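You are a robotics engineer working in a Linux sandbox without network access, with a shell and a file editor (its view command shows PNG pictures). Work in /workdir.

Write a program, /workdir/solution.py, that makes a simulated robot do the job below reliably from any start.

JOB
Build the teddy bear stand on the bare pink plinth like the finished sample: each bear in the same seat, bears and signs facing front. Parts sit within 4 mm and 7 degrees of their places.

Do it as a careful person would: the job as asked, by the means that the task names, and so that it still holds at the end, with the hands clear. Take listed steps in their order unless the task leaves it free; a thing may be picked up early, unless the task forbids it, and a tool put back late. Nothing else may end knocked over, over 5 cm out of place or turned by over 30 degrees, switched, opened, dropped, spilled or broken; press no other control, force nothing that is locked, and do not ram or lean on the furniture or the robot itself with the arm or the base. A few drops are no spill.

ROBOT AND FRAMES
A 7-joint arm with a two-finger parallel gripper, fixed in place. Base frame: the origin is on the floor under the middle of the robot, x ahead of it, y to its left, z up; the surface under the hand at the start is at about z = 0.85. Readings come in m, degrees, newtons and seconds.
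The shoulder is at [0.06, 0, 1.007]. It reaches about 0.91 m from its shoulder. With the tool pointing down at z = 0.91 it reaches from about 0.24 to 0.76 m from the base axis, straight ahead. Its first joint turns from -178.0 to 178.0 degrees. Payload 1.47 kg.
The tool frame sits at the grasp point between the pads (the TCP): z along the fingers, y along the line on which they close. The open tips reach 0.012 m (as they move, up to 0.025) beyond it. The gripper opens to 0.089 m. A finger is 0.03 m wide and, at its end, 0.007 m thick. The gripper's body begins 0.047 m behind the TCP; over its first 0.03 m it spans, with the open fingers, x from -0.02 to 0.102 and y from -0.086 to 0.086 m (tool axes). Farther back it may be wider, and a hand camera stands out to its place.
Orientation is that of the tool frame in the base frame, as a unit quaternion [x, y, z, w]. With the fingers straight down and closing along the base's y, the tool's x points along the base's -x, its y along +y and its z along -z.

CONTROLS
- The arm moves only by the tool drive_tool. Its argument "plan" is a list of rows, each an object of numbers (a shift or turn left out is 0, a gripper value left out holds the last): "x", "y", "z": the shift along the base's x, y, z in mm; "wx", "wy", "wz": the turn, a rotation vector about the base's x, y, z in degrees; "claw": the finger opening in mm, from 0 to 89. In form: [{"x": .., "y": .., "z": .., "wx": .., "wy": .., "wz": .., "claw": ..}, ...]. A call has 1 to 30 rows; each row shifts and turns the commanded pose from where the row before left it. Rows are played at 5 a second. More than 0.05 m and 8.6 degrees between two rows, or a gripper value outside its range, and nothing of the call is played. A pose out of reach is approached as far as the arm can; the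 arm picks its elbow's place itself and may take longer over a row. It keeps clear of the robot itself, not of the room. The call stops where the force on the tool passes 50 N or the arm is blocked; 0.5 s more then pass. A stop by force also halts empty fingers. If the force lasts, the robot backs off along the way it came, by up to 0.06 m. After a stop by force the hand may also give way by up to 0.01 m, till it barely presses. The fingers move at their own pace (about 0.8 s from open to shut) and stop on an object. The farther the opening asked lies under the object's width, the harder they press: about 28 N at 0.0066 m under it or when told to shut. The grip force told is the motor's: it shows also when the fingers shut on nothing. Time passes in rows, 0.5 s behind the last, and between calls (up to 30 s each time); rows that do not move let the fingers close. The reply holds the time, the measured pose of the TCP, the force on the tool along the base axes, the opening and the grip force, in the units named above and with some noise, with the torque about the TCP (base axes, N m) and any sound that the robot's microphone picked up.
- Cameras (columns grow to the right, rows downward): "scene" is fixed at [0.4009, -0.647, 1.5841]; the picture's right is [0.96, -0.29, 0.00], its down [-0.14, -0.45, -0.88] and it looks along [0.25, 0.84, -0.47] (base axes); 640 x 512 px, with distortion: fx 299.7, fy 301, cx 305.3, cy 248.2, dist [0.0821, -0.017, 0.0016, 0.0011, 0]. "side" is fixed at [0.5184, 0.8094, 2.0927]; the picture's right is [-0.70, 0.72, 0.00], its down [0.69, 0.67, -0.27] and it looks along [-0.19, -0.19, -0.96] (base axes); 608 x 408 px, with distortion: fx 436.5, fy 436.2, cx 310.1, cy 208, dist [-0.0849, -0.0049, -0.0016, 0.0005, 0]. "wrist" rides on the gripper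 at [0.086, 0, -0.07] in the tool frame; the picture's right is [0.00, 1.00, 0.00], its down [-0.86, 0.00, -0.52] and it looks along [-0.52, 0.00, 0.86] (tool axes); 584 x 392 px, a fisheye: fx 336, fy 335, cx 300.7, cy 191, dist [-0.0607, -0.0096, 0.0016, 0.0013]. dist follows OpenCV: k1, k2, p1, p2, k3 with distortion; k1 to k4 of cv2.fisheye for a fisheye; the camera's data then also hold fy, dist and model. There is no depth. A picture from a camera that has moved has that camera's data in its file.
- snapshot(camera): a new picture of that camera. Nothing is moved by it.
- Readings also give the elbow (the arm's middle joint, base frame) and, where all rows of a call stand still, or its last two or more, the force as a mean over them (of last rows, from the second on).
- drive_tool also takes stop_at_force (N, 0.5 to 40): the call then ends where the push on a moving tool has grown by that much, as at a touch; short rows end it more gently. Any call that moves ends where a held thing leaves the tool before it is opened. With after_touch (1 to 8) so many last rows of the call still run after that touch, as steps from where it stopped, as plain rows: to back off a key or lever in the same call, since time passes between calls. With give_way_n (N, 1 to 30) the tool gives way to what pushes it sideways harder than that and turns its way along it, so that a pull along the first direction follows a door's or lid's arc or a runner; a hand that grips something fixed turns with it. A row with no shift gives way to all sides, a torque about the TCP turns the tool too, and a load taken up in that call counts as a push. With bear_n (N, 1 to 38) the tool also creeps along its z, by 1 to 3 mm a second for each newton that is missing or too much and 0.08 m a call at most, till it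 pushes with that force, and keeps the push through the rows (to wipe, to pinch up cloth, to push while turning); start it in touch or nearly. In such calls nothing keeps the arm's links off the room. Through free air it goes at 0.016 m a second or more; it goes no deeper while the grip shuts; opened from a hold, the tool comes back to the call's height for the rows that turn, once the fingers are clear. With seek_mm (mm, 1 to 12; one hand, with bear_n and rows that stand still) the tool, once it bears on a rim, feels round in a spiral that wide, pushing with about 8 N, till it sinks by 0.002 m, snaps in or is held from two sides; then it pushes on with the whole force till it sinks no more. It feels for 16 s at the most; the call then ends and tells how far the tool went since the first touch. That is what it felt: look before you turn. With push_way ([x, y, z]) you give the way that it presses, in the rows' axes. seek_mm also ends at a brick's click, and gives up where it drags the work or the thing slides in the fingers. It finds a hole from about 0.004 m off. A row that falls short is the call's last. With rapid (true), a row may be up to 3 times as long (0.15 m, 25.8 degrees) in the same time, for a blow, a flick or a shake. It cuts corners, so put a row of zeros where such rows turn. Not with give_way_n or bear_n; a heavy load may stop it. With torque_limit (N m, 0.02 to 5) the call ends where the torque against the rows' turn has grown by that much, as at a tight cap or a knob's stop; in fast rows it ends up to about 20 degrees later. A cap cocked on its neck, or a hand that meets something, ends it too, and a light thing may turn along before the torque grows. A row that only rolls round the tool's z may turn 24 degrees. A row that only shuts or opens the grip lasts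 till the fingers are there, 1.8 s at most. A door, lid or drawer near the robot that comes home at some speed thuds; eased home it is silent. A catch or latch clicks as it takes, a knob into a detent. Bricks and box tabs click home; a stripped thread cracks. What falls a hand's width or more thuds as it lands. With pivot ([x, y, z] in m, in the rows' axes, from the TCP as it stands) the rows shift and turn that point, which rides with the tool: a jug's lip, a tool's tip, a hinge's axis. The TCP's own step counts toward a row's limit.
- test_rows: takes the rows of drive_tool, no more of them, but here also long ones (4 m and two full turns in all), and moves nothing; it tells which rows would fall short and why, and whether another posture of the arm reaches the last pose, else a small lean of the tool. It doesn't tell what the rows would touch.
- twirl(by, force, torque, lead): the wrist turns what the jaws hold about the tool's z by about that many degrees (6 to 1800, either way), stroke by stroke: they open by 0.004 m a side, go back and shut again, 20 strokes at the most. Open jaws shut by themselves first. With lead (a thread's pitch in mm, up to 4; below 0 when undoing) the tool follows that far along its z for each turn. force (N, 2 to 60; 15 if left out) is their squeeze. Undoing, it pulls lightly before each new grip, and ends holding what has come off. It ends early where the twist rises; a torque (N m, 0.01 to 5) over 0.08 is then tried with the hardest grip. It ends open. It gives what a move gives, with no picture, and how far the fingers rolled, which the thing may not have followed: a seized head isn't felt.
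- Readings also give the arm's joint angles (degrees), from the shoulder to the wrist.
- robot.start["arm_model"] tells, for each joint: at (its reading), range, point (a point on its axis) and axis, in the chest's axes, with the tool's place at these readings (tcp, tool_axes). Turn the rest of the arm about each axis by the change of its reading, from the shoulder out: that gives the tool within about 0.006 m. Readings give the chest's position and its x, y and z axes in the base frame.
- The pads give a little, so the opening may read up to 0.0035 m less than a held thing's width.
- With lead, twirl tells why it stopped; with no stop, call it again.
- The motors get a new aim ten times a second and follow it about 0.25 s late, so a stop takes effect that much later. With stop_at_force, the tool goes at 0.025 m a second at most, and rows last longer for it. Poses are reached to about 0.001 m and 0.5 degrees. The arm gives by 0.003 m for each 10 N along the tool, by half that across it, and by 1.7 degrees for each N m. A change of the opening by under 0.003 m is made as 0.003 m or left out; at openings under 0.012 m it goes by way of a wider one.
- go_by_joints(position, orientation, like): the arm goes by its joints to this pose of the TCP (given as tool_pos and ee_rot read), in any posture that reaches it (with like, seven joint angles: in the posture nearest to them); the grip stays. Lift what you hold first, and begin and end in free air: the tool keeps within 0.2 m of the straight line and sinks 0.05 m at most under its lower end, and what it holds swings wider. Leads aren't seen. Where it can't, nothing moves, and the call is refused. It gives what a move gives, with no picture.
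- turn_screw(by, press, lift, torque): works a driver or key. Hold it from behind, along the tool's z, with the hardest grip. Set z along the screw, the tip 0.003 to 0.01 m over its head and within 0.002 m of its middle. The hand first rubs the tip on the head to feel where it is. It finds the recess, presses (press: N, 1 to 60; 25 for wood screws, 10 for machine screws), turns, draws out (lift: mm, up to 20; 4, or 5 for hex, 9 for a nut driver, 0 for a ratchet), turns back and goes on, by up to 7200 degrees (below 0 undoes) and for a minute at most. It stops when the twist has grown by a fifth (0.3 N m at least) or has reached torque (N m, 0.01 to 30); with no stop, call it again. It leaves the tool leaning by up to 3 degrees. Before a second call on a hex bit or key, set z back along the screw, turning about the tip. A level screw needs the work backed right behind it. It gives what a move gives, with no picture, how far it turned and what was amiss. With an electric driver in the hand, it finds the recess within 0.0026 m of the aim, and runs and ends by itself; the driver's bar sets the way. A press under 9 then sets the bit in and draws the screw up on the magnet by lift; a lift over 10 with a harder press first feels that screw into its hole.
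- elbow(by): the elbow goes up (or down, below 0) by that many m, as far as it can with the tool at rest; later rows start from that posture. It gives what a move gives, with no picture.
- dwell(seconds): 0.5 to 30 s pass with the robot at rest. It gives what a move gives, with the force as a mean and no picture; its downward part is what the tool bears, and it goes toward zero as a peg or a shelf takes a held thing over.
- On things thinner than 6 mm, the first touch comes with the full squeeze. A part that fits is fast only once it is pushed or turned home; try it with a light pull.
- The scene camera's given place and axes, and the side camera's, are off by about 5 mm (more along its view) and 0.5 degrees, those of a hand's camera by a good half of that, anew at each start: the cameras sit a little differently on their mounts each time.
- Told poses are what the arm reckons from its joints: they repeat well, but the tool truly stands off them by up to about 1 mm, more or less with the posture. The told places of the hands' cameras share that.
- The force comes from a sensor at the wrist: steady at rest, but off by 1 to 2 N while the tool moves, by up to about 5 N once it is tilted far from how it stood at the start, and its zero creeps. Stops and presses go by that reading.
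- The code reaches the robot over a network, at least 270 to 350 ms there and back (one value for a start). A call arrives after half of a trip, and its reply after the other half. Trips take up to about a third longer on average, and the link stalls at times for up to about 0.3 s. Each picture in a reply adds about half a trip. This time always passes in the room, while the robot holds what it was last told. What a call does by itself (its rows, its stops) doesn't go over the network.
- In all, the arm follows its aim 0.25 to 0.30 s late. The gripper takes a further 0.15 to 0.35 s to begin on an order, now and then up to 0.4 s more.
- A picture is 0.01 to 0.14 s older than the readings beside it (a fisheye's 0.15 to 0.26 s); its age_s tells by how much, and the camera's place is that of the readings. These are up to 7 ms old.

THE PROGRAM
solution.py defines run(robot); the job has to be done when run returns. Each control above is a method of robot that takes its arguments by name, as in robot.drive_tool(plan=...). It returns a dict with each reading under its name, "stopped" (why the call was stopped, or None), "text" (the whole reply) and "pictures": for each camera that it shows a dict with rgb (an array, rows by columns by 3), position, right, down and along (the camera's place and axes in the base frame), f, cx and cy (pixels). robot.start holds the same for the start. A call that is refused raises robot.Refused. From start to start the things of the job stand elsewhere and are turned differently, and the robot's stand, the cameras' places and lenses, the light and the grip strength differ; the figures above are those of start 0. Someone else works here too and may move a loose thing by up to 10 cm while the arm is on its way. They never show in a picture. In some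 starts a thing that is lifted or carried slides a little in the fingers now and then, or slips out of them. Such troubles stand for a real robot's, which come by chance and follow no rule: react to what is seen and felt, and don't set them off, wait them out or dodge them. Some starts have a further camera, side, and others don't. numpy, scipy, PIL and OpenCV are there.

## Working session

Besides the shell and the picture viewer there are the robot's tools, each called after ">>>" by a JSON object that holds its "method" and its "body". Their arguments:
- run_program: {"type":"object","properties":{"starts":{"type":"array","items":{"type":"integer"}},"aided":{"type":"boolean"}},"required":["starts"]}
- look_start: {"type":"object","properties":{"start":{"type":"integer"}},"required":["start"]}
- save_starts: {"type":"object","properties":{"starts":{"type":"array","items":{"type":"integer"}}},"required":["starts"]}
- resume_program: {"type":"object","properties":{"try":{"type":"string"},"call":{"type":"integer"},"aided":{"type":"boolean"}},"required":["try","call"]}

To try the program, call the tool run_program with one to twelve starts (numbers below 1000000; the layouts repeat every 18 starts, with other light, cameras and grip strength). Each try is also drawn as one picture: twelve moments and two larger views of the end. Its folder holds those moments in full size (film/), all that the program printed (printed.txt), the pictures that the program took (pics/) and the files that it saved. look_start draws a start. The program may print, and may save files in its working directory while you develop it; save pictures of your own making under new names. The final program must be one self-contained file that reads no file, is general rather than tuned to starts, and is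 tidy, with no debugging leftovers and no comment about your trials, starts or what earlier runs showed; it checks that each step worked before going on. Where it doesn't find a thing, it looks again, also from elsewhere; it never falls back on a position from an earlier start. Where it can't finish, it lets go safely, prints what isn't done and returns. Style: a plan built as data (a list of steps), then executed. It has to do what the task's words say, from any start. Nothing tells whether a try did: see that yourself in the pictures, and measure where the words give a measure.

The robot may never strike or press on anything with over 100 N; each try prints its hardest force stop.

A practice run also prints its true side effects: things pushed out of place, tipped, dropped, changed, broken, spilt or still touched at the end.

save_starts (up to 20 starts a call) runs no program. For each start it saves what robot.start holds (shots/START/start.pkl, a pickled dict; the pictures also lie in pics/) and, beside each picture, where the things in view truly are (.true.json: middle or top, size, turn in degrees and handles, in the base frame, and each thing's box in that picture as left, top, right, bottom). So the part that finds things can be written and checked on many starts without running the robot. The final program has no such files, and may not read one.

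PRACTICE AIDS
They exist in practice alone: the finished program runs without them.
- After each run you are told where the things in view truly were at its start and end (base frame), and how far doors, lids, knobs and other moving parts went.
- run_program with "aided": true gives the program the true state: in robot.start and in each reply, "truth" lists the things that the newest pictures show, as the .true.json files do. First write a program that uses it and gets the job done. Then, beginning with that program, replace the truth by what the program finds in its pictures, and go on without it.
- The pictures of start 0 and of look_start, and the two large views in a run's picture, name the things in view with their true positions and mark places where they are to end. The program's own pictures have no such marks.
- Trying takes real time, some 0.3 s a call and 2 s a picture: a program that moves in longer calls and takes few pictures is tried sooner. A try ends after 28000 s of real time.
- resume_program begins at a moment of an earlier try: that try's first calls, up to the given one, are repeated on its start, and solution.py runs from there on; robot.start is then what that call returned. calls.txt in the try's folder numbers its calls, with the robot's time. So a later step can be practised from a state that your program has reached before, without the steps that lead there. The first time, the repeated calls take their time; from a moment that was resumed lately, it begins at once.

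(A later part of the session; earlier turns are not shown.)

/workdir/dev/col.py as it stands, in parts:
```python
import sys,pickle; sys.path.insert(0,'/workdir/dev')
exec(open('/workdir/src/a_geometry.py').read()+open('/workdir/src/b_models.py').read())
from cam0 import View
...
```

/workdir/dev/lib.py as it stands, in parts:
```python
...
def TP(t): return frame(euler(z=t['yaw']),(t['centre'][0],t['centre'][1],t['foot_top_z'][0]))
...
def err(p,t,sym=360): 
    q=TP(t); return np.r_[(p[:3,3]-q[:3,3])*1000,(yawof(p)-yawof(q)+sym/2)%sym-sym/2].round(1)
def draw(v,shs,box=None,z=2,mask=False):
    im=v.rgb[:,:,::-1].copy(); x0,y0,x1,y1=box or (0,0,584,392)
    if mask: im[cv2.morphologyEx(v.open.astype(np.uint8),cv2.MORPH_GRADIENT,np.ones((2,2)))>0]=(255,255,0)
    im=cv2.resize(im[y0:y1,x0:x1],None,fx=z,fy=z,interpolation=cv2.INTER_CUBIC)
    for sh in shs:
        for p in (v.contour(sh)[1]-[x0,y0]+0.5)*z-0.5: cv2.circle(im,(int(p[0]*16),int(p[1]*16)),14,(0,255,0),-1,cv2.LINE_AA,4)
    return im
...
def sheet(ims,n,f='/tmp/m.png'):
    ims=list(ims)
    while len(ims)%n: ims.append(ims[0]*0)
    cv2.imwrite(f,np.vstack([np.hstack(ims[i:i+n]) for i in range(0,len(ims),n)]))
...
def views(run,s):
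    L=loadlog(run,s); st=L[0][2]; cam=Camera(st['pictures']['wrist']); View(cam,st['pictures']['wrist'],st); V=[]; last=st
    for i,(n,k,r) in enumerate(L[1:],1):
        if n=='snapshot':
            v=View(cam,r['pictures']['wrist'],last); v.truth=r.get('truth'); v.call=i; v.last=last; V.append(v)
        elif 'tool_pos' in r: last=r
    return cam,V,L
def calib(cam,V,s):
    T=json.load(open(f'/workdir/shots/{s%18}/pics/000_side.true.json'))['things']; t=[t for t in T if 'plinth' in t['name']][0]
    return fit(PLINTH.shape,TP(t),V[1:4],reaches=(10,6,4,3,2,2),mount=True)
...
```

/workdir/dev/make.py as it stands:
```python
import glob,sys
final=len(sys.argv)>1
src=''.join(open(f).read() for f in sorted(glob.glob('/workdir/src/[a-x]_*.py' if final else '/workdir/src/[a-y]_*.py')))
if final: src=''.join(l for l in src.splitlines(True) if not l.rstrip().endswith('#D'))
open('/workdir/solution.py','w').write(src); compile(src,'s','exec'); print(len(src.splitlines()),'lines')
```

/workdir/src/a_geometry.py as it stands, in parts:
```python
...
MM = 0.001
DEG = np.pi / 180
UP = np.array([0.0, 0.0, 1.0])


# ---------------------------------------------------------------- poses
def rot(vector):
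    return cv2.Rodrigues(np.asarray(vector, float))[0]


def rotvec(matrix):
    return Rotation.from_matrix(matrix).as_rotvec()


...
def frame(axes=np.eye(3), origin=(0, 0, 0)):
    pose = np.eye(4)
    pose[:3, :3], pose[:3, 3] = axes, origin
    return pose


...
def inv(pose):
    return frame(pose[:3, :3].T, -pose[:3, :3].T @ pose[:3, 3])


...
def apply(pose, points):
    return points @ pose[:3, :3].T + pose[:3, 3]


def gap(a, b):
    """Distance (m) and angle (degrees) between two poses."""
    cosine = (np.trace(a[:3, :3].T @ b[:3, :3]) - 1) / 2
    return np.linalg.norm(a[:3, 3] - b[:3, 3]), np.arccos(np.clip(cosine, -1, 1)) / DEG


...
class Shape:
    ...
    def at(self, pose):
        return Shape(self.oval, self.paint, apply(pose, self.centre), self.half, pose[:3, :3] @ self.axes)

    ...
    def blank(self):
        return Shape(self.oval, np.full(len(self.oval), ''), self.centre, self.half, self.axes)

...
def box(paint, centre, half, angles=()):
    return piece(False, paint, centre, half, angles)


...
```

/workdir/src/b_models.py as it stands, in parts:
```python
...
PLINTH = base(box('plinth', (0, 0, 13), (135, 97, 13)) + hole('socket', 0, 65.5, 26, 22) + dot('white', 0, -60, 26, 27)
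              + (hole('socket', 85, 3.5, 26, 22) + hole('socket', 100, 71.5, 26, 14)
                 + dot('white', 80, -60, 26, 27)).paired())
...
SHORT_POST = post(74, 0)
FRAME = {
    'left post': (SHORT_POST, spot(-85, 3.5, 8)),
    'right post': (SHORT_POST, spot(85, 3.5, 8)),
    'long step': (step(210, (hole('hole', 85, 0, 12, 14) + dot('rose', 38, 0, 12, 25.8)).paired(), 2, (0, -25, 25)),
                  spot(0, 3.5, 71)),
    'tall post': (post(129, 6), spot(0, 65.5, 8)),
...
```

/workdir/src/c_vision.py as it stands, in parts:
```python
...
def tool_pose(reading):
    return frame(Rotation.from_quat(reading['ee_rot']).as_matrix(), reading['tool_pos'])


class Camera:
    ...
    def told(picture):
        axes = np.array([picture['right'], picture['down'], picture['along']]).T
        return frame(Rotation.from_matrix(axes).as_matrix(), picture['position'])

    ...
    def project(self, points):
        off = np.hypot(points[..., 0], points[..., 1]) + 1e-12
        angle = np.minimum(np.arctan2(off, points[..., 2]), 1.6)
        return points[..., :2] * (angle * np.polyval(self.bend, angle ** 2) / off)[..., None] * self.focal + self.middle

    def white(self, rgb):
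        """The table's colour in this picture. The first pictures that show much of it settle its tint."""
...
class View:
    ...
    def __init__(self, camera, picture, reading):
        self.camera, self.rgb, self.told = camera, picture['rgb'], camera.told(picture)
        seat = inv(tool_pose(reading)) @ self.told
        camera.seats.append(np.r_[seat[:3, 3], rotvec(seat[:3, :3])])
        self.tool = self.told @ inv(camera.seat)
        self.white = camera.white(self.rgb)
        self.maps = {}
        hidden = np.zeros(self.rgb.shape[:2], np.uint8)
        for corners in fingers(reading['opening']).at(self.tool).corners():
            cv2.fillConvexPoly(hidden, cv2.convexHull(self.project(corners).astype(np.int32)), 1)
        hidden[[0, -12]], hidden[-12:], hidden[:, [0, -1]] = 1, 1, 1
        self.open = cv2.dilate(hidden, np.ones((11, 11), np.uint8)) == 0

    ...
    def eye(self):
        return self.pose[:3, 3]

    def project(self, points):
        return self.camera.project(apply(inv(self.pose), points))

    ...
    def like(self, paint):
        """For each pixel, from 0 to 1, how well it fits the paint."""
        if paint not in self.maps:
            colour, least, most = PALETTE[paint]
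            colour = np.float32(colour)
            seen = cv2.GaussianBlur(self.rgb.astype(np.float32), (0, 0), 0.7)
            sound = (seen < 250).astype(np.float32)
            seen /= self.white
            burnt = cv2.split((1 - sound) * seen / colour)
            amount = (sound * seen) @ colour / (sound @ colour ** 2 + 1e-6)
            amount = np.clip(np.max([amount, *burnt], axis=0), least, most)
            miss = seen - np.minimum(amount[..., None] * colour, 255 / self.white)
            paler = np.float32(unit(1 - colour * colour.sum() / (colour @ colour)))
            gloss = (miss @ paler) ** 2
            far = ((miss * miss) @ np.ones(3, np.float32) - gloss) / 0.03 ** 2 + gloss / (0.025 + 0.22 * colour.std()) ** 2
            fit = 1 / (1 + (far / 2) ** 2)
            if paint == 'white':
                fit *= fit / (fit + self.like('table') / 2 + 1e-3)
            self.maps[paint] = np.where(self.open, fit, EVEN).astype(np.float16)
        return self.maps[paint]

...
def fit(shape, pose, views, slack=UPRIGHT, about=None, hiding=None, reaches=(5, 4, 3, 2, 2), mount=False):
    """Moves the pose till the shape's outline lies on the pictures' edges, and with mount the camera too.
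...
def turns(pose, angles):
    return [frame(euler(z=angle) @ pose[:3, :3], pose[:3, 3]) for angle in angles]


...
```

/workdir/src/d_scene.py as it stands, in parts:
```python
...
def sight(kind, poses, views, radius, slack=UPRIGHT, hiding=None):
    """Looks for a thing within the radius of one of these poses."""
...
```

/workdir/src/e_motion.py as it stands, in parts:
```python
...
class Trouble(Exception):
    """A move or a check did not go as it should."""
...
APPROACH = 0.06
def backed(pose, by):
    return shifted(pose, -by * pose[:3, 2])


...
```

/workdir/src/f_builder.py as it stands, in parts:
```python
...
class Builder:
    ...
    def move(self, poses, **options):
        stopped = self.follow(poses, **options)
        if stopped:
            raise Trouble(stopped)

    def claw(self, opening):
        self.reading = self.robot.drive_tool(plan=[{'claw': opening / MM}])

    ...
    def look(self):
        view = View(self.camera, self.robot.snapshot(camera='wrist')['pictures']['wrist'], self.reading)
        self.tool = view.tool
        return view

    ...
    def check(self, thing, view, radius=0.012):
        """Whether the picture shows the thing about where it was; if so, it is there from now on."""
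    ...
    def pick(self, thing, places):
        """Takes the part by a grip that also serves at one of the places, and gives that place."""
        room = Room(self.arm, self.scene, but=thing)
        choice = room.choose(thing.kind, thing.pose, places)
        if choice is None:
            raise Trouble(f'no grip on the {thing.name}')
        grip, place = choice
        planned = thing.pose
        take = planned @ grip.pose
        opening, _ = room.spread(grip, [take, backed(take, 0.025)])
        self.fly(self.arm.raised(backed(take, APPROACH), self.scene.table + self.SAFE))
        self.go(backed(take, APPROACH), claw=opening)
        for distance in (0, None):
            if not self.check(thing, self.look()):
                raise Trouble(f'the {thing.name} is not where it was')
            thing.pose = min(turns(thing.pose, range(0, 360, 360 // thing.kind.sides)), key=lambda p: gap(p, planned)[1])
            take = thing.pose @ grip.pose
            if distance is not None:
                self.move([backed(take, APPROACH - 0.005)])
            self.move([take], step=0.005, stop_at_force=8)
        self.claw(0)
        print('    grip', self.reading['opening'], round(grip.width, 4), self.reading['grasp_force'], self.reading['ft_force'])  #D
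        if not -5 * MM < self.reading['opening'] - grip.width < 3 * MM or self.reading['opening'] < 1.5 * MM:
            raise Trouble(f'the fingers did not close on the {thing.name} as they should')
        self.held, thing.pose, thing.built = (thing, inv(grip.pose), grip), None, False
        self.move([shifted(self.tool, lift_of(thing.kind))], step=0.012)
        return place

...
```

View /tmp/m.png

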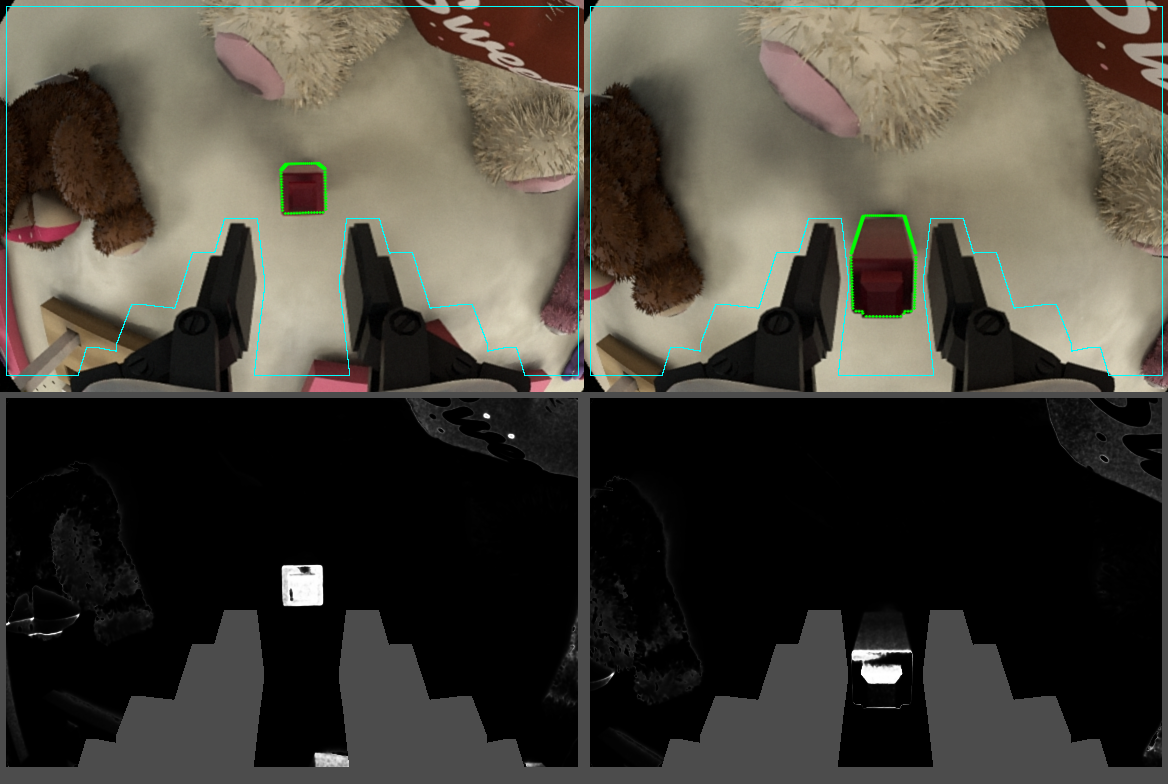

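```bash
cd /workdir && python - <<'EOF'
p='src/c_vision.py'; s=open(p).read()
s=s.replace('''        self.white = camera.white(self.rgb)
''','''        self.white = camera.white(self.rgb)
        self.shade = 0.45 if self.tool[2, 3] < TABLE + 0.25 else 1  # what a hand this low leaves of the light
''')
s=s.replace("amount = np.clip(np.max([amount, *burnt], axis=0), least, most)","amount = np.clip(np.max([amount, *burnt], axis=0), least * self.shade, most)")
open(p,'w').write(s)
p='src/a_geometry.py'; s=open(p).read()
s=s.replace("UP = np.array([0.0, 0.0, 1.0])\n","UP = np.array([0.0, 0.0, 1.0])\nTABLE = 0.85\n")
open(p,'w').write(s)
p='src/f_builder.py'; s=open(p).read()
old=s[s.index("        for distance in (0, None):"):s.index("        self.claw(0)\n")]
new='''        for near in (False, True):
            if not self.check(thing, self.look()) and not near:
                raise Trouble(f'the {thing.name} is not where it was')
            thing.pose = min(turns(thing.pose, range(0, 360, 360 // thing.kind.sides)), key=lambda p: gap(p, planned)[1])
            take = thing.pose @ grip.pose
            if not near:
                self.move([backed(take, APPROACH - 0.005)])
            self.move([take], step=0.005, stop_at_force=8)
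'''
s=s.replace(old,new)
open(p,'w').write(s)
EOF
python dev/make.py
```

```text
1285 lines
```

>>> {"method": "run_program", "body": {"starts": [0], "aided": true}}

```text
start 0: the program ran to its end; ended at 103 s after 64 calls; force stops 0; side effects: bs post0 is still touched; picture: runs/014_start0/film.png
truly, at the start (base frame, m): bear stand plinth middle [0.286, 0.435, 0.863], turned -49.0 degrees; short post middle [0.338, 0.719, 0.887], turned 58.0 degrees; short post middle [0.355, 0.565, 0.887], turned 158.0 degrees; tall post middle [0.092, 0.643, 0.92], turned -45.0 degrees; long step middle [0.028, 0.578, 0.856], turned -49.0 degrees; square step middle [0.674, 0.068, 0.856], turned 59.0 degrees; heart sign middle [0.169, 0.651, 0.936], turned -45.0 degrees; sale sign middle [0.101, 0.719, 0.943], turned -45.0 degrees; pocket bear middle [0.538, 0.075, 0.887], turned -31.0 degrees; pocket bear middle [0.572, 0.277, 0.887], turned -25.0 degrees; pocket bear middle [0.367, 0.237, 0.887], turned -29.0 degrees; pocket bear middle [0.627, 0.182, 0.887], turned -53.0 degrees; pocket bear middle [0.454, 0.196, 0.887], turned -79.0 degrees; pocket bear middle [0.507, 0.349, 0.887], turned -26.0 degrees; little teddy bear middle [0.539, 0.495, 0.907]; little teddy bear middle [0.671, 0.378, 0.907]
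truly, at the end (base frame, m): bear stand plinth middle [0.286, 0.435, 0.863], turned -49.0 degrees; short post middle [0.234, 0.502, 0.91], turned 41.0 degrees; short post middle [0.355, 0.565, 0.887], turned 158.0 degrees; tall post middle [0.092, 0.643, 0.92], turned -45.0 degrees; long step middle [0.028, 0.578, 0.856], turned -49.0 degrees; square step middle [0.674, 0.068, 0.856], turned 59.0 degrees; heart sign middle [0.169, 0.651, 0.936], turned -45.0 degrees; sale sign middle [0.101, 0.719, 0.943], turned -45.0 degrees; pocket bear middle [0.538, 0.075, 0.887], turned -31.0 degrees; pocket bear middle [0.572, 0.277, 0.887], turned -25.0 degrees; pocket bear middle [0.367, 0.237, 0.887], turned -29.0 degrees; pocket bear middle [0.627, 0.182, 0.887], turned -53.0 degrees; pocket bear middle [0.454, 0.196, 0.887], turned -79.0 degrees; pocket bear middle [0.507, 0.349, 0.887], turned -26.0 degrees; post holder middle [0.112, 0.662, 0.862], turned -45.0 degrees; little teddy bear middle [0.539, 0.495, 0.907]
cpu 13 pics 20 Trouble('the left post did not go home')
```

```bash
cd /workdir; cat > dev/d.sh <<'EOF'
#!/bin/bash
# d.sh run start : debug from the first step on
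f=$(ls /workdir/runs/$(printf %03d $1)_start$2/debug.txt)
awk '/^left post [0-9]/{p=1} p' $f | sed -e 's/  *\]/]/g;s/\[  */[/g' | awk '/^  \[pic/{printf "%s",$2; next} {print}' | cut -c1-170 | grep -v '^  File\|^    self\.\|^ *[~^]*$'
EOF
chmod +x dev/d.sh; dev/d.sh 14 0
```

```text
left post 61.4
    grip 0.17 [0.012  0.0117] lean 24 w 0.02 roll [-14, -30]
    route 0.0 1.13 0.01
14    check left post 0.71 0.56 [1.7000e-03 2.8692e+00] TRUE off [-1.6 -1.8 -0.1] yaw 0.3 tilt 0
15    check left post 0.47 0.52 [2.000e-04 3.994e-01] TRUE off [-1.6 -2.  -0.2] yaw 0.7 tilt 0
    grip 0.0202 0.02 27.8 [0.3, 0.1, 0.5]
    route 0.025 0.966 0.01
16    held 0.98 [2.3 -0.1  0.6] [0.3 -0.8  0.] TRUE off [-0.6  0.3 -0.2] yaw 0.3 tilt 0
    plinth 0.74 [-0.4 -0.1  0.4] 0.07
17    held 0.97 [0.8 -0.1  1.8] [0.1 -0.4 -0.] TRUE off [-0.5 -0.8 -1.7] yaw 0.3 tilt 1
    plinth 0.7 [0.2 0.  0.2] 0.04
18    held 0.98 [-1.6 -0.1  3.7] [0.2 0.4 0.] TRUE off [-1.1 -1.8 -4.2] yaw -0.2 tilt 1
    plinth 0.72 [0.1 -0.2 -0.1] 0.03
19    held 0.89 [-2.2 -0.1  4.3] [0.1 0.7 0.1] TRUE off [-1.2 -1.4 -5.1] yaw 0.2 tilt 1
    plinth 0.72 [-0.1  0.   0.1] 0.06
  [call 64 stopped: stopped in row 8: the force on the tool changed by as much as was asked; the commanded pose now lies on the row's line, as far along as the tool got]
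    seated 10.1 [-0.4, 0.6, 0.1] stopped in row 8: the force on the tool changed by as much as was asked; the commanded pose now lies on the row's line, as far along as t
Traceback (most recent call last):
<run_path>.Trouble: the left post did not go home
```

```bash
cd /workdir && python - <<'EOF'
exec(open('/workdir/dev/lib.py').read())
cam,V,L=views(14,0); pl,_=calib(cam,V,0)
ims=[]
for i in (16,17,19):
    ims.append(draw(V[i],[],(170,130,430,392),z=2))
print([t for t in V[16].truth if 'post' in t['name']])
ims2=[]
for i,(x,y) in ((16,(0,65.5)),(19,(0,65.5)),(16,(-100,71.5))):
    c=V[i].project(apply(pl,np.array([x,y,26])*MM)).astype(int); c=np.clip(c,33,[550,358]); ims2.append(cv2.resize(draw(V[i],[],(c[0]-32,c[1]-32,c[0]+33,c[1]+33),z=8),ims[0].shape[1::-1]))
sheet(ims+ims2,3)
print(L[-1][2]['text'])
EOF
```

```text
[{'name': 'short post', 'centre': [0.234, 0.503, 0.928], 'size': [0.02, 0.02, 0.074], 'yaw': 41.0, 'tilt': 0, 'foot_top_z': [0.891, 0.965]}, {'name': 'short post', 'centre': [0.355, 0.565, 0.887], 'size': [0.02, 0.02, 0.074], 'yaw': 158.0, 'tilt': 0, 'foot_top_z': [0.85, 0.924]}, {'name': 'tall post', 'centre': [0.092, 0.643, 0.92], 'size': [0.02, 0.02, 0.129], 'yaw': -45.0, 'tilt': 0, 'foot_top_z': [0.856, 0.985]}, {'name': 'post holder', 'centre': [0.112, 0.662, 0.862], 'size': [0.18, 0.096, 0.024], 'yaw': -45.0, 'tilt': 0, 'foot_top_z': [0.85, 0.874]}]
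clock: 103.3
tool_pos: [0.2293, 0.4984, 0.9306]
ee_rot: [0.917, 0.345, 0.188, -0.068]
ft_force: [-0.4, 0.6, 0.1]
torque: [-0.09, 0.05, -0.01]
opening: 0.0202
grasp_force: 28.0
joint angles: [78.2, 2.0, -3.9, 127.6, -23.3, 33.1, 50.7]
elbow: [0.0759, 0.0611, 1.298]
joints allow a turn about the tool's z of: [120.0, -220.0]
chest position: [0.0001, -0.0, 1.0071]
chest axes: [[1.0, 0.0, 0.0], [0.0, 1.0, 0.0], [0.0, 0.0, 1.0]]
stopped in row 8: the force on the tool changed by as much as was asked; the commanded pose now lies on the row's line, as far along as the tool got
```

View /tmp/m.png

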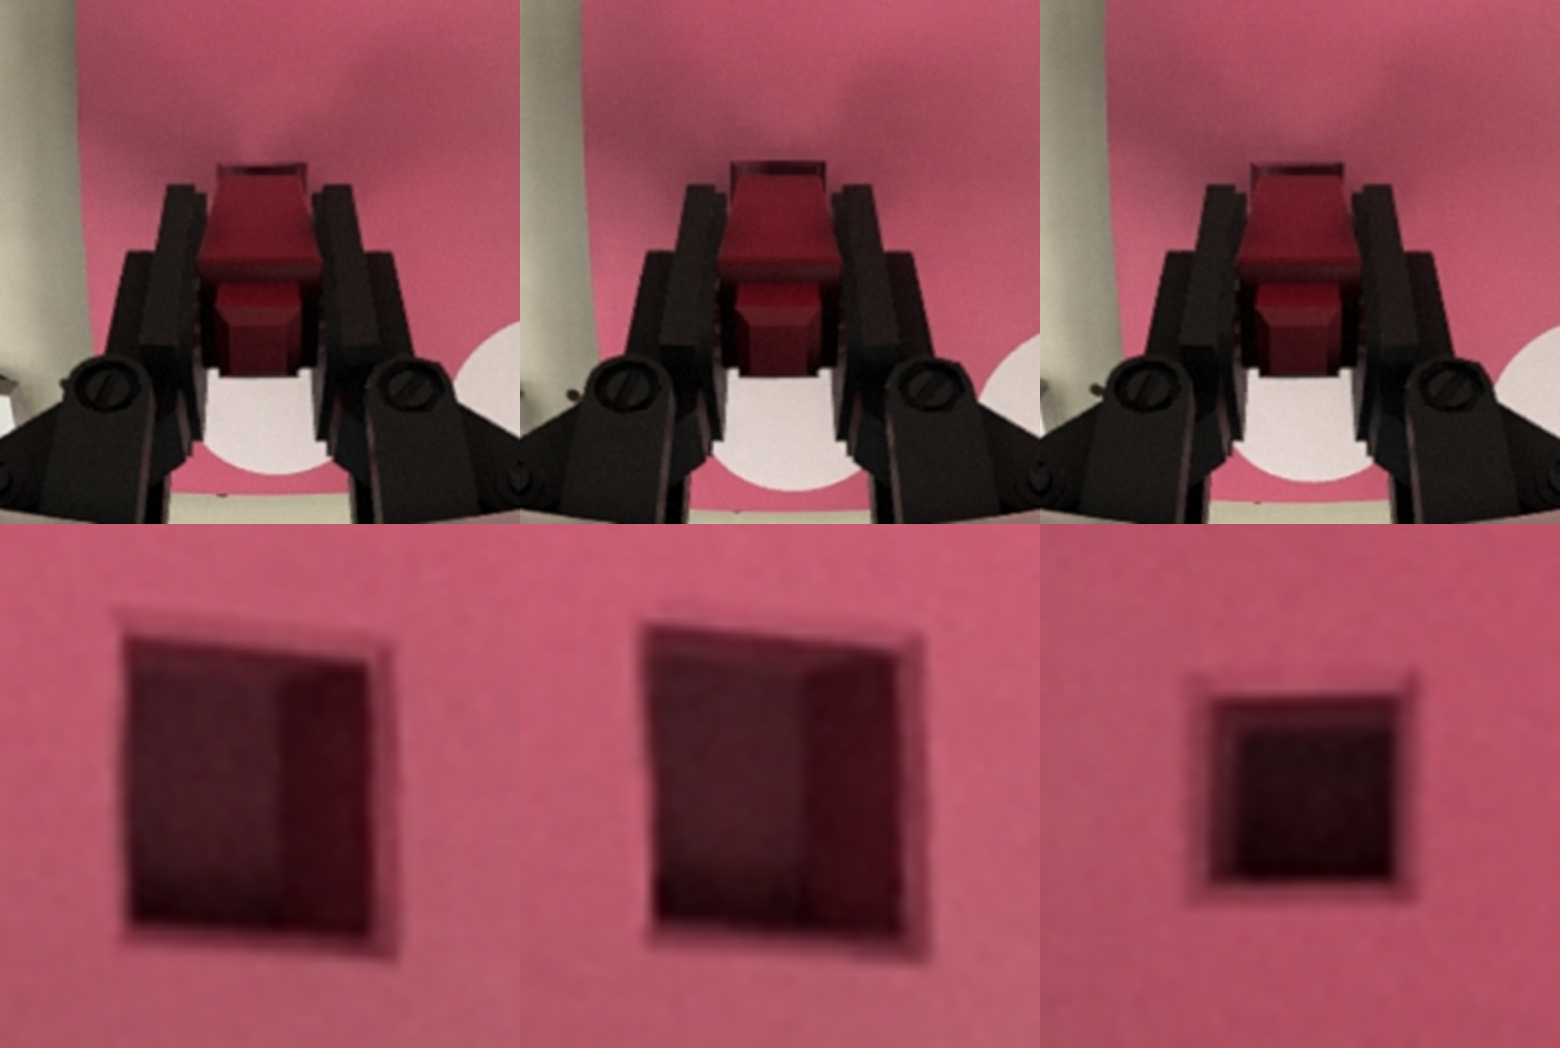

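```bash
cd /workdir && cat > solution.py <<'EOF'
def run(robot):
    def d(tag,**k):
        r=robot.drive_tool(**k); print(tag,r['clock'],r['tool_pos'],r['ft_force'],r['torque'],r['ee_rot'],str(r['stopped'])[:60],[l for l in r['text'].split('\n')[8:] if 'chest' not in l and 'joints' not in l and 'elbow' not in l]); return r
    up=[{'z':8},{'x':0}]; 
    d('up',plan=up)
    d('plain20',plan=[{'z':-3}]*8+[{'x':0}]*2,stop_at_force=20)
    d('up',plan=[{'z':12}]*2+[{'x':0}]*2)
    d('off',plan=[{'x':1.5,'y':1}]+[{'x':0}]*2)
    d('touch',plan=[{'z':-3}]*9+[{'x':0}]*2,stop_at_force=5)
    d('seek',plan=[{'x':0}]*3,bear_n=12,seek_mm=3,push_way=[0,0,-1])
    d('up',plan=[{'z':12}]*2+[{'x':0}]*2)
    d('off',plan=[{'x':-2.5,'y':0}]+[{'x':0}]*2)
    d('touch',plan=[{'z':-3}]*9+[{'x':0}]*2,stop_at_force=5)
    d('give',plan=[{'z':-2}]*9+[{'x':0}]*2,stop_at_force=20,give_way_n=2)
    d('up',plan=[{'z':12}]*2+[{'x':0}]*2)
    d('off',plan=[{'x':0,'y':3}]+[{'x':0}]*2)
    d('touch',plan=[{'z':-3}]*9+[{'x':0}]*2,stop_at_force=5)
    d('seek',plan=[{'x':0}]*3,bear_n=12,seek_mm=4,push_way=[0,0,-1])
EOF
```

```text
(no output)
```

>>> {"method": "resume_program", "body": {"try": "014_start0", "call": 64}}

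```text
start 0: the program ran to its end; ended at 137 s after 14 calls; force stops 0; side effects: bs post0 is still touched; picture: runs/015_start0/film.png
truly, at the start (base frame, m): bear stand plinth middle [0.286, 0.435, 0.863], turned -49.0 degrees; short post middle [0.338, 0.719, 0.887], turned 58.0 degrees; short post middle [0.355, 0.565, 0.887], turned 158.0 degrees; tall post middle [0.092, 0.643, 0.92], turned -45.0 degrees; long step middle [0.028, 0.578, 0.856], turned -49.0 degrees; square step middle [0.674, 0.068, 0.856], turned 59.0 degrees; heart sign middle [0.169, 0.651, 0.936], turned -45.0 degrees; sale sign middle [0.101, 0.719, 0.943], turned -45.0 degrees; pocket bear middle [0.538, 0.075, 0.887], turned -31.0 degrees; pocket bear middle [0.572, 0.277, 0.887], turned -25.0 degrees; pocket bear middle [0.367, 0.237, 0.887], turned -29.0 degrees; pocket bear middle [0.627, 0.182, 0.887], turned -53.0 degrees; pocket bear middle [0.454, 0.196, 0.887], turned -79.0 degrees; pocket bear middle [0.507, 0.349, 0.887], turned -26.0 degrees; little teddy bear middle [0.539, 0.495, 0.907]; little teddy bear middle [0.671, 0.378, 0.907]
truly, at the end (base frame, m): bear stand plinth middle [0.286, 0.433, 0.863], turned -49.0 degrees; short post middle [0.232, 0.5, 0.895], turned 41.0 degrees; short post middle [0.355, 0.565, 0.887], turned 158.0 degrees; tall post middle [0.092, 0.643, 0.92], turned -45.0 degrees; long step middle [0.028, 0.578, 0.856], turned -49.0 degrees; square step middle [0.674, 0.068, 0.856], turned 59.0 degrees; heart sign middle [0.169, 0.651, 0.936], turned -45.0 degrees; sale sign middle [0.101, 0.719, 0.943], turned -45.0 degrees; pocket bear middle [0.538, 0.075, 0.887], turned -31.0 degrees; pocket bear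 middle [0.572, 0.277, 0.887], turned -25.0 degrees; pocket bear middle [0.367, 0.237, 0.887], turned -29.0 degrees; pocket bear middle [0.627, 0.182, 0.887], turned -53.0 degrees; pocket bear middle [0.454, 0.196, 0.887], turned -79.0 degrees; pocket bear middle [0.507, 0.349, 0.887], turned -26.0 degrees; post holder middle [0.112, 0.662, 0.862], turned -45.0 degrees; little teddy bear middle [0.539, 0.495, 0.907]
0: the force on the tool changed by as much  ["stopped in row 10: the force on the tool changed by as much as was asked; the commanded pose now lies on the row's line, as far along as the tool got"]
seek 116.6 [0.2293, 0.4979, 0.9155] [0.1, 0.0, 1.8] [-0.09, 0.0, -0.02] [0.917, 0.339, 0.196, -0.073] stopped in row 3: it sank and bears again, or is held from t ['joint angles: [76.6, 3.2, -2.6, 129.3, -26.4, 29.8, 54.4]', 'the tool went since the first touch: [-0.0011, -0.0014, -0.0158]', 'stopped in row 3: it sank and bears again, or is held from two sides; the commanded pose is now the measured one']
up 118.3 [0.2292, 0.4985, 0.9391] [-0.1, 0.3, 0.2] [-0.06, 0.0, -0.02] [0.917, 0.339, 0.196, -0.073] None ['joint angles: [76.5, 0.9, -2.0, 127.8, -24.2, 33.3, 52.1]']
off 119.8 [0.2274, 0.4991, 0.9389] [-0.3, 0.2, 0.1] [-0.05, -0.04, -0.03] [0.917, 0.339, 0.196, -0.073] None ['joint angles: [76.6, 1.0, -1.9, 127.8, -24.3, 33.3, 52.4]']
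touch 121.7 [0.2276, 0.4983, 0.9309] [0.1, 0.2, 1.0] [-0.08, -0.04, -0.01] [0.917, 0.34, 0.196, -0.074] stopped in row 5: the force on the tool changed by as much a ["stopped in row 5: the force on the tool changed by as much as was asked; the commanded pose now lies on the row's line, as far along as the tool got"]
give 124.8 [0.228, 0.4965, 0.9155] [-0.2, 2.5, 3.1] [0.09, -0.02, 0.04] [0.916, 0.341, 0.196, -0.074] None ['joint angles: [75.9, 2.8, -1.8, 129.8, -26.7, 29.5, 54.6]']
up 126.5 [0.2284, 0.4954, 0.9376] [-0.1, 0.3, 0.2] [-0.06, -0.02, -0.02] [0.917, 0.34, 0.194, -0.071] None ['joint angles: [75.7, 0.6, -1.3, 128.3, -24.4, 33.3, 52.2]']
off 128.0 [0.2281, 0.4989, 0.9375] [0.0, 0.5, 0.1] [-0.09, 0.0, -0.02] [0.917, 0.341, 0.194, -0.071] None ['joint angles: [75.8, 1.2, -1.2, 127.7, -24.4, 33.4, 52.3]']
touch 129.8 [0.2279, 0.4984, 0.932] [-0.2, -0.4, 0.5] [-0.07, 0.0, 0.0] [0.917, 0.341, 0.194, -0.071] stopped in row 5: the force on the tool changed by as much a ["stopped in row 5: the force on the tool changed by as much as was asked; the commanded pose now lies on the row's line, as far along as the tool got"]
seek 137.0 [0.2275, 0.4958, 0.9151] [-0.1, -0.2, 1.2] [-0.08, -0.02, -0.01] [0.914, 0.343, 0.201, -0.075] stopped in row 3: it sank and bears again, or is held from t ['joint angles: [74.7, 2.5, -0.6, 130.3, -28.3, 28.9, 55.6]', 'the tool went since the first touch: [-0.0005, -0.0025, -0.0168]', 'stopped in row 3: it sank and bears again, or is held from two sides; the commanded pose is now the measured one']
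```

```bash
cd /workdir && cut -c1-150 runs/015_start0/printed.txt
```

```text
up 104.5 [0.2298, 0.4985, 0.9394] [0.0, 0.0, 0.0] [-0.02, 0.0, 0.01] [0.917, 0.346, 0.188, -0.068] None []
plain20 107.0 [0.2297, 0.4988, 0.9308] [0.2, 0.2, 0.0] [-0.02, 0.01, 0.0] [0.917, 0.345, 0.189, -0.067] stopped in row 8: the force on the tool change
up 108.7 [0.2294, 0.4986, 0.954] [-0.3, 0.6, 0.4] [-0.11, -0.02, -0.04] [0.917, 0.346, 0.188, -0.068] None ['joint angles: [77.5, 0.1, -2.8, 125.9, -2
off 110.2 [0.2309, 0.4993, 0.9549] [-0.3, 0.2, 0.1] [-0.05, -0.03, -0.02] [0.917, 0.346, 0.188, -0.068] None ['joint angles: [77.4, 0.2, -2.9, 125.6, 
touch 113.0 [0.2307, 0.4993, 0.9312] [-0.4, -0.3, 0.4] [-0.1, 0.01, -0.01] [0.917, 0.346, 0.188, -0.067] stopped in row 10: the force on the tool chan
seek 116.6 [0.2293, 0.4979, 0.9155] [0.1, 0.0, 1.8] [-0.09, 0.0, -0.02] [0.917, 0.339, 0.196, -0.073] stopped in row 3: it sank and bears again, or is
up 118.3 [0.2292, 0.4985, 0.9391] [-0.1, 0.3, 0.2] [-0.06, 0.0, -0.02] [0.917, 0.339, 0.196, -0.073] None ['joint angles: [76.5, 0.9, -2.0, 127.8, -24
off 119.8 [0.2274, 0.4991, 0.9389] [-0.3, 0.2, 0.1] [-0.05, -0.04, -0.03] [0.917, 0.339, 0.196, -0.073] None ['joint angles: [76.6, 1.0, -1.9, 127.8, 
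touch 121.7 [0.2276, 0.4983, 0.9309] [0.1, 0.2, 1.0] [-0.08, -0.04, -0.01] [0.917, 0.34, 0.196, -0.074] stopped in row 5: the force on the tool change
give 124.8 [0.228, 0.4965, 0.9155] [-0.2, 2.5, 3.1] [0.09, -0.02, 0.04] [0.916, 0.341, 0.196, -0.074] None ['joint angles: [75.9, 2.8, -1.8, 129.8, -2
up 126.5 [0.2284, 0.4954, 0.9376] [-0.1, 0.3, 0.2] [-0.06, -0.02, -0.02] [0.917, 0.34, 0.194, -0.071] None ['joint angles: [75.7, 0.6, -1.3, 128.3, -2
off 128.0 [0.2281, 0.4989, 0.9375] [0.0, 0.5, 0.1] [-0.09, 0.0, -0.02] [0.917, 0.341, 0.194, -0.071] None ['joint angles: [75.8, 1.2, -1.2, 127.7, -24
touch 129.8 [0.2279, 0.4984, 0.932] [-0.2, -0.4, 0.5] [-0.07, 0.0, 0.0] [0.917, 0.341, 0.194, -0.071] stopped in row 5: the force on the tool changed 
seek 137.0 [0.2275, 0.4958, 0.9151] [-0.1, -0.2, 1.2] [-0.08, -0.02, -0.01] [0.914, 0.343, 0.201, -0.075] stopped in row 3: it sank and bears again, o
```

```bash
cd /workdir && python dev/make.py && cat > /tmp/a.py <<'EOF'
exec(open('/workdir/dev/lib.py').read())
cam,V,L=views(14,0); pl,_=calib(cam,V,0)
kind=SHORT_POST
t=[t for t in V[15].truth if t['name']=='short post' and t['centre'][1]>0.7][0]
p0=sight(kind,turns(TP(t),[0]),[V[15]],0.005).pose; print(err(p0,t))
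inh=inv(V[15].tool)@p0
ims=[]
def chamfered(h):
    return box('red',(0,0,(h-11)/2),(10,10,(h-11)/2-1))+box('red',(0,0,(h-11)/2),(9,9,(h-11)/2))+box('red',(0,0,h-6),(6,6,4.7))+box('red',(0,0,h-6),(4.7,4.7,6))
for sh in (kind.shape,chamfered(74)):
  for zs in (3,0.3):
    for i in (16,17,18,19):
        v=V[i]; p=v.tool@inh
        about=frame(p[:3,:3],v.tool[:3,3]); 
        ay=abs(p[:3,1]@v.tool[:3,1])>0.7
        sl=np.array([3*MM,.4*MM,zs*MM,.6*DEG,3*DEG,.6*DEG]) if ay else np.array([.4*MM,3*MM,zs*MM,3*DEG,.6*DEG,.6*DEG])
        q,o=fit(sh,p,[v],sl,about,reaches=(8,6,4,3,2))
        P,o2=fit(PLINTH.shape,pl,[v],Builder.SETTLED,hiding=sh.at(q).blank())
        rel=inv(P@FRAME['left post'][1])@q; ch=inv(p)@q
        print(zs,i,round(o,2),'change',(ch[:3,3]/MM).round(1),(rotvec(ch[:3,:3])/DEG).round(1),'foot vs socket',(P[:3,:3]@rel[:3,3]/MM).round(1))
    ims.append(draw(v,[sh.at(q)],(240,190,360,330),z=5))
sheet(ims[1::2],2)
EOF
python /tmp/a.py
```

```text
1285 lines
[-1.7 -2.1 -0.   0.6]
3 16 0.87 change [ 1.9 -1.1  2.5] [-0.9  1.4 -0.2] foot vs socket [ 2.1  1.4 35.3]
3 17 0.93 change [ 2.  -0.6  2.9] [-0.5  1.5 -0.1] foot vs socket [ 0.6 -0.5 24.7]
3 18 0.97 change [ 1.7 -0.6  1.9] [-0.5  1.3 -0.1] foot vs socket [ 1.4 -0.1 26. ]
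3 19 0.81 change [ 1.1 -0.2 -1.4] [-0.2  0.3 -0.1] foot vs socket [ 0.7 -0.  25.5]
0.3 16 0.75 change [ 4.5 -0.6  0.2] [-0.5 -1.7  0.1] foot vs socket [ 3.7  3.5 33. ]
0.3 17 0.79 change [ 1.4 -0.6  0. ] [-0.4  0.7 -0.2] foot vs socket [ 0.2 -0.9 21.8]
0.3 18 0.94 change [ 1.4 -0.6  0. ] [-0.4  0.7 -0.1] foot vs socket [ 1.1 -0.3 24.2]
0.3 19 0.86 change [ 1.4 -0.4 -0. ] [-0.3  0.7 -0.1] foot vs socket [ 1.1  0.  26.9]
3 16 0.85 change [ 2.1 -1.1  2.6] [-0.9  0.7 -0.2] foot vs socket [ 2.2  1.6 35.4]
3 17 0.94 change [ 2.1 -0.6  2.8] [-0.5  0.8 -0.1] foot vs socket [ 0.7 -0.4 24.6]
3 18 0.98 change [ 1.9 -0.6  1.7] [-0.4  0.4 -0.1] foot vs socket [ 1.5  0.  25.8]
3 19 0.9 change [ 1.6 -0.4  0.3] [-0.3  0.  -0.1] foot vs socket [ 1.3  0.2 27.2]
0.3 16 0.86 change [ 1.6 -1.1  0.1] [-0.9 -0.1 -0.2] foot vs socket [ 1.9  1.2 32.8]
0.3 17 0.83 change [ 1.6 -0.6  0.1] [-0.4 -0.1 -0.2] foot vs socket [ 0.4 -0.7 21.8]
0.3 18 0.95 change [ 1.6 -0.6  0.1] [-0.4 -0.1 -0.1] foot vs socket [ 1.3 -0.2 24.2]
0.3 19 0.86 change [ 1.6 -0.5  0. ] [-0.3 -0.1 -0.1] foot vs socket [ 1.3  0.2 26.9]
```

View /tmp/m.png

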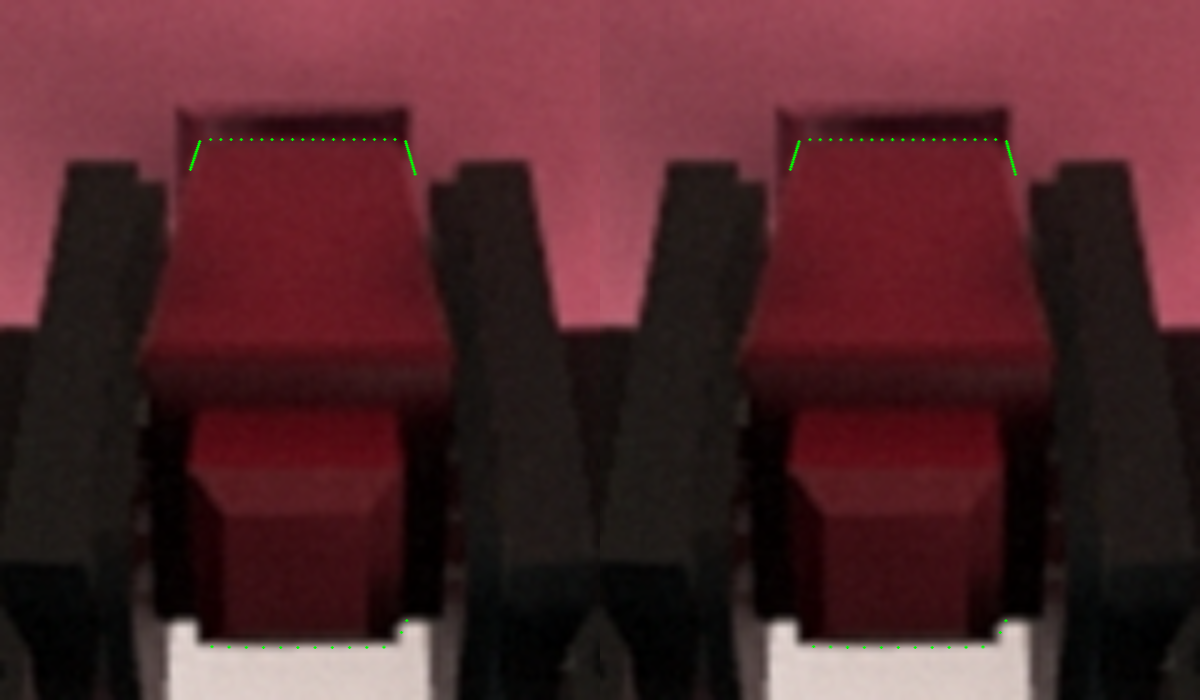

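```bash
cd /workdir && cat > /tmp/a.py <<'EOF'
exec(open('/workdir/dev/lib.py').read())
cam,V,L=views(14,0)
for a,b in zip(V[14:],V[15:]):
    sh=np.zeros(3); R=np.eye(3)
    for n,k,r in L[a.call:b.call]:
        for row in k.get('plan',[]):
            sh+=[row.get(c,0) for c in 'xyz']; R=rot(np.array([row.get(c,0) for c in ('wx','wy','wz')])*DEG)@R
    ta,tb=a.told@inv(cam.seat),b.told@inv(cam.seat)
    print(a.call,sh.round(2),(rotvec(R)/DEG).round(2),'miss',((tb-ta)[:3,3]/MM-sh).round(2),(rotvec(tb[:3,:3]@ta[:3,:3].T@R.T)/DEG).round(2), 'tool vs reading',((tb-tool_pose(b.last))[:3,3]/MM).round(1))
print(np.std(cam.seats,0)*1000)
EOF
python /tmp/a.py
```

```text
48 [ 13.65  19.12 -55.1 ] [0.18 0.16 3.03] miss [ 0.11 -0.09 -0.37] [-0.09  0.03  0.21] tool vs reading [-0.1  0.1  0.1]
51 [-105.01 -215.11   40.52] [  0.08   0.   -17.41] miss [-0.29  0.66  0.46] [0.11 0.15 0.17] tool vs reading [-0.2 -0.1 -0.2]
56 [ -1.83  -2.38 -10.56] [ 0.21 -0.94 -0.19] miss [ 0.16 -0.37 -0.38] [0.17 0.29 0.21] tool vs reading [-0.   0.1  0.3]
58 [0.64 0.97 2.34] [-0.38  0.17 -0.15] miss [ 0.52 -0.09 -0.07] [-0.1  -0.02 -0.34] tool vs reading [ 0.  -0.2 -0.1]
60 [0.61 0.82 2.7 ] [-0.48  0.58  0.35] miss [-0.42 -0.06  0.19] [-0.   -0.42  0.12] tool vs reading [ 0.1 -0.1  0. ]
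[0.245 0.208 0.203 1.138 1.075 1.039]
```

```bash
cd /workdir && cat > solution.py <<'EOF'
import numpy as np
from scipy.spatial.transform import Rotation as R
def run(robot):
    def cam():
        p=robot.snapshot(camera='wrist')['pictures']['wrist']; return np.array(p['position'])*1000,np.array([p['right'],p['down'],p['along']]).T
    robot.drive_tool(plan=[{'z':30},{'x':0}])
    p0,R0=cam(); cum=np.zeros(3); out=open('out.txt','w')
    moves=[(0,0,0)]*2+[(0,0,-3)]*4+[(0,0,12)]+[(0,0,-6)]*2+[(0,0,12),(0,0,-6),(.5,0,0),(.5,0,0),(.5,0,0),(0,0,-3),(-1,0,0),(0,0,-3),(0,1,0),(0,0,0),(0,0,-3),(0,0,15),(0,0,-10),(0,0,10),(0,0,-10)]
    for m in moves:
        cum+=m
        robot.drive_tool(plan=[dict(zip('xyz',m)),{'x':0}]); p,Rm=cam()
        print(m,(p-p0-cum).round(2),np.degrees(R.from_matrix(Rm@R0.T).as_rotvec()).round(2),file=out)
    out.close()
EOF
```

```text
(no output)
```

>>> {"method": "resume_program", "body": {"try": "014_start0", "call": 56}}

```text
start 0: the program ran to its end; ended at 138 s after 50 calls; force stops 0; side effects: bs post0 is still touched; picture: runs/016_start0/film.png
truly, at the start (base frame, m): bear stand plinth middle [0.286, 0.435, 0.863], turned -49.0 degrees; short post middle [0.338, 0.719, 0.887], turned 58.0 degrees; short post middle [0.355, 0.565, 0.887], turned 158.0 degrees; tall post middle [0.092, 0.643, 0.92], turned -45.0 degrees; long step middle [0.028, 0.578, 0.856], turned -49.0 degrees; square step middle [0.674, 0.068, 0.856], turned 59.0 degrees; heart sign middle [0.169, 0.651, 0.936], turned -45.0 degrees; sale sign middle [0.101, 0.719, 0.943], turned -45.0 degrees; pocket bear middle [0.538, 0.075, 0.887], turned -31.0 degrees; pocket bear middle [0.572, 0.277, 0.887], turned -25.0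 degrees; pocket bear middle [0.367, 0.237, 0.887], turned -29.0 degrees; pocket bear middle [0.627, 0.182, 0.887], turned -53.0 degrees; pocket bear middle [0.454, 0.196, 0.887], turned -79.0 degrees; pocket bear middle [0.507, 0.349, 0.887], turned -26.0 degrees; little teddy bear middle [0.539, 0.495, 0.907]; little teddy bear middle [0.671, 0.378, 0.907]
truly, at the end (base frame, m): bear stand plinth middle [0.286, 0.435, 0.863], turned -49.0 degrees; short post middle [0.235, 0.504, 0.948], turned 41.0 degrees; short post middle [0.355, 0.565, 0.887], turned 158.0 degrees; tall post middle [0.092, 0.643, 0.92], turned -45.0 degrees; long step middle [0.028, 0.578, 0.856], turned -49.0 degrees; square step middle [0.674, 0.068, 0.856], turned 59.0 degrees; heart sign middle [0.169, 0.651, 0.936], turned -45.0 degrees; sale sign middle [0.101, 0.719, 0.943], turned -45.0 degrees; pocket bear middle [0.538, 0.075, 0.887], turned -31.0 degrees; pocket bear middle [0.572, 0.277, 0.887], turned -25.0 degrees; pocket bear middle [0.367, 0.237, 0.887], turned -29.0 degrees; pocket bear middle [0.627, 0.182, 0.887], turned -53.0 degrees; pocket bear middle [0.454, 0.196, 0.887], turned -79.0 degrees; pocket bear middle [0.507, 0.349, 0.887], turned -26.0 degrees; post holder middle [0.112, 0.662, 0.862], turned -45.0 degrees; little teddy bear middle [0.539, 0.495, 0.907]
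```

```bash
cd /workdir && cat runs/016_start0/out.txt
```

```text
(0, 0, 0) [ 0.   0.  -0.1] [-0.01  0.   -0.  ]
(0, 0, 0) [ 0.   0.  -0.1] [-0.  0. -0.]
(0, 0, -3) [ 0.2  0.9 -0.1] [-0.02  0.02 -0.02]
(0, 0, -3) [-0.1  0.2 -0.1] [-0.01  0.04 -0.01]
(0, 0, -3) [ 0.6  0.3 -0.2] [-0.02  0.03 -0.03]
(0, 0, -3) [ 0.7  0.4 -0.5] [-0.02  0.02 -0.02]
(0, 0, 12) [0.8 0.4 0.5] [ 0.01  0.01 -0.01]
(0, 0, -6) [ 0.8  0.6 -0.1] [-0.02  0.01 -0.01]
(0, 0, -6) [ 0.5 -0.3  0.2] [-0.    0.02 -0.  ]
(0, 0, 12) [ 0.   0.8 -0.1] [ 0.    0.01 -0.  ]
(0, 0, -6) [0.6 0.  0.2] [-0.02  0.03 -0.02]
(0.5, 0, 0) [0.1 0.  0.3] [-0.01  0.03 -0.02]
(0.5, 0, 0) [ 0.9 -0.4  0.1] [-0.01  0.02 -0.02]
(0.5, 0, 0) [ 0.3 -0.3  0.2] [-0.01  0.01 -0.01]
(0, 0, -3) [0.5 0.8 0.2] [0.01 0.04 0.  ]
(-1, 0, 0) [0.2 0.2 0. ] [-0.02  0.03 -0.01]
(0, 0, -3) [ 0.4  0.1 -0.1] [-0.01  0.01 -0.02]
(0, 1, 0) [ 0.6  0.1 -0.1] [-0.01  0.01 -0.01]
(0, 0, 0) [ 0.6  0.1 -0.1] [-0.01  0.01 -0.01]
(0, 0, -3) [0.6 0.1 0. ] [-0.01  0.02 -0.02]
(0, 0, 15) [ 0.5 -0.5 -0.1] [ 0.    0.01 -0.01]
(0, 0, -10) [0.7 0.5 0.4] [-0.    0.02 -0.  ]
(0, 0, 10) [0.5 0.1 0.2] [ 0.01  0.03 -0.02]
(0, 0, -10) [0.6 0.6 0.2] [-0.02  0.02 -0.02]
```

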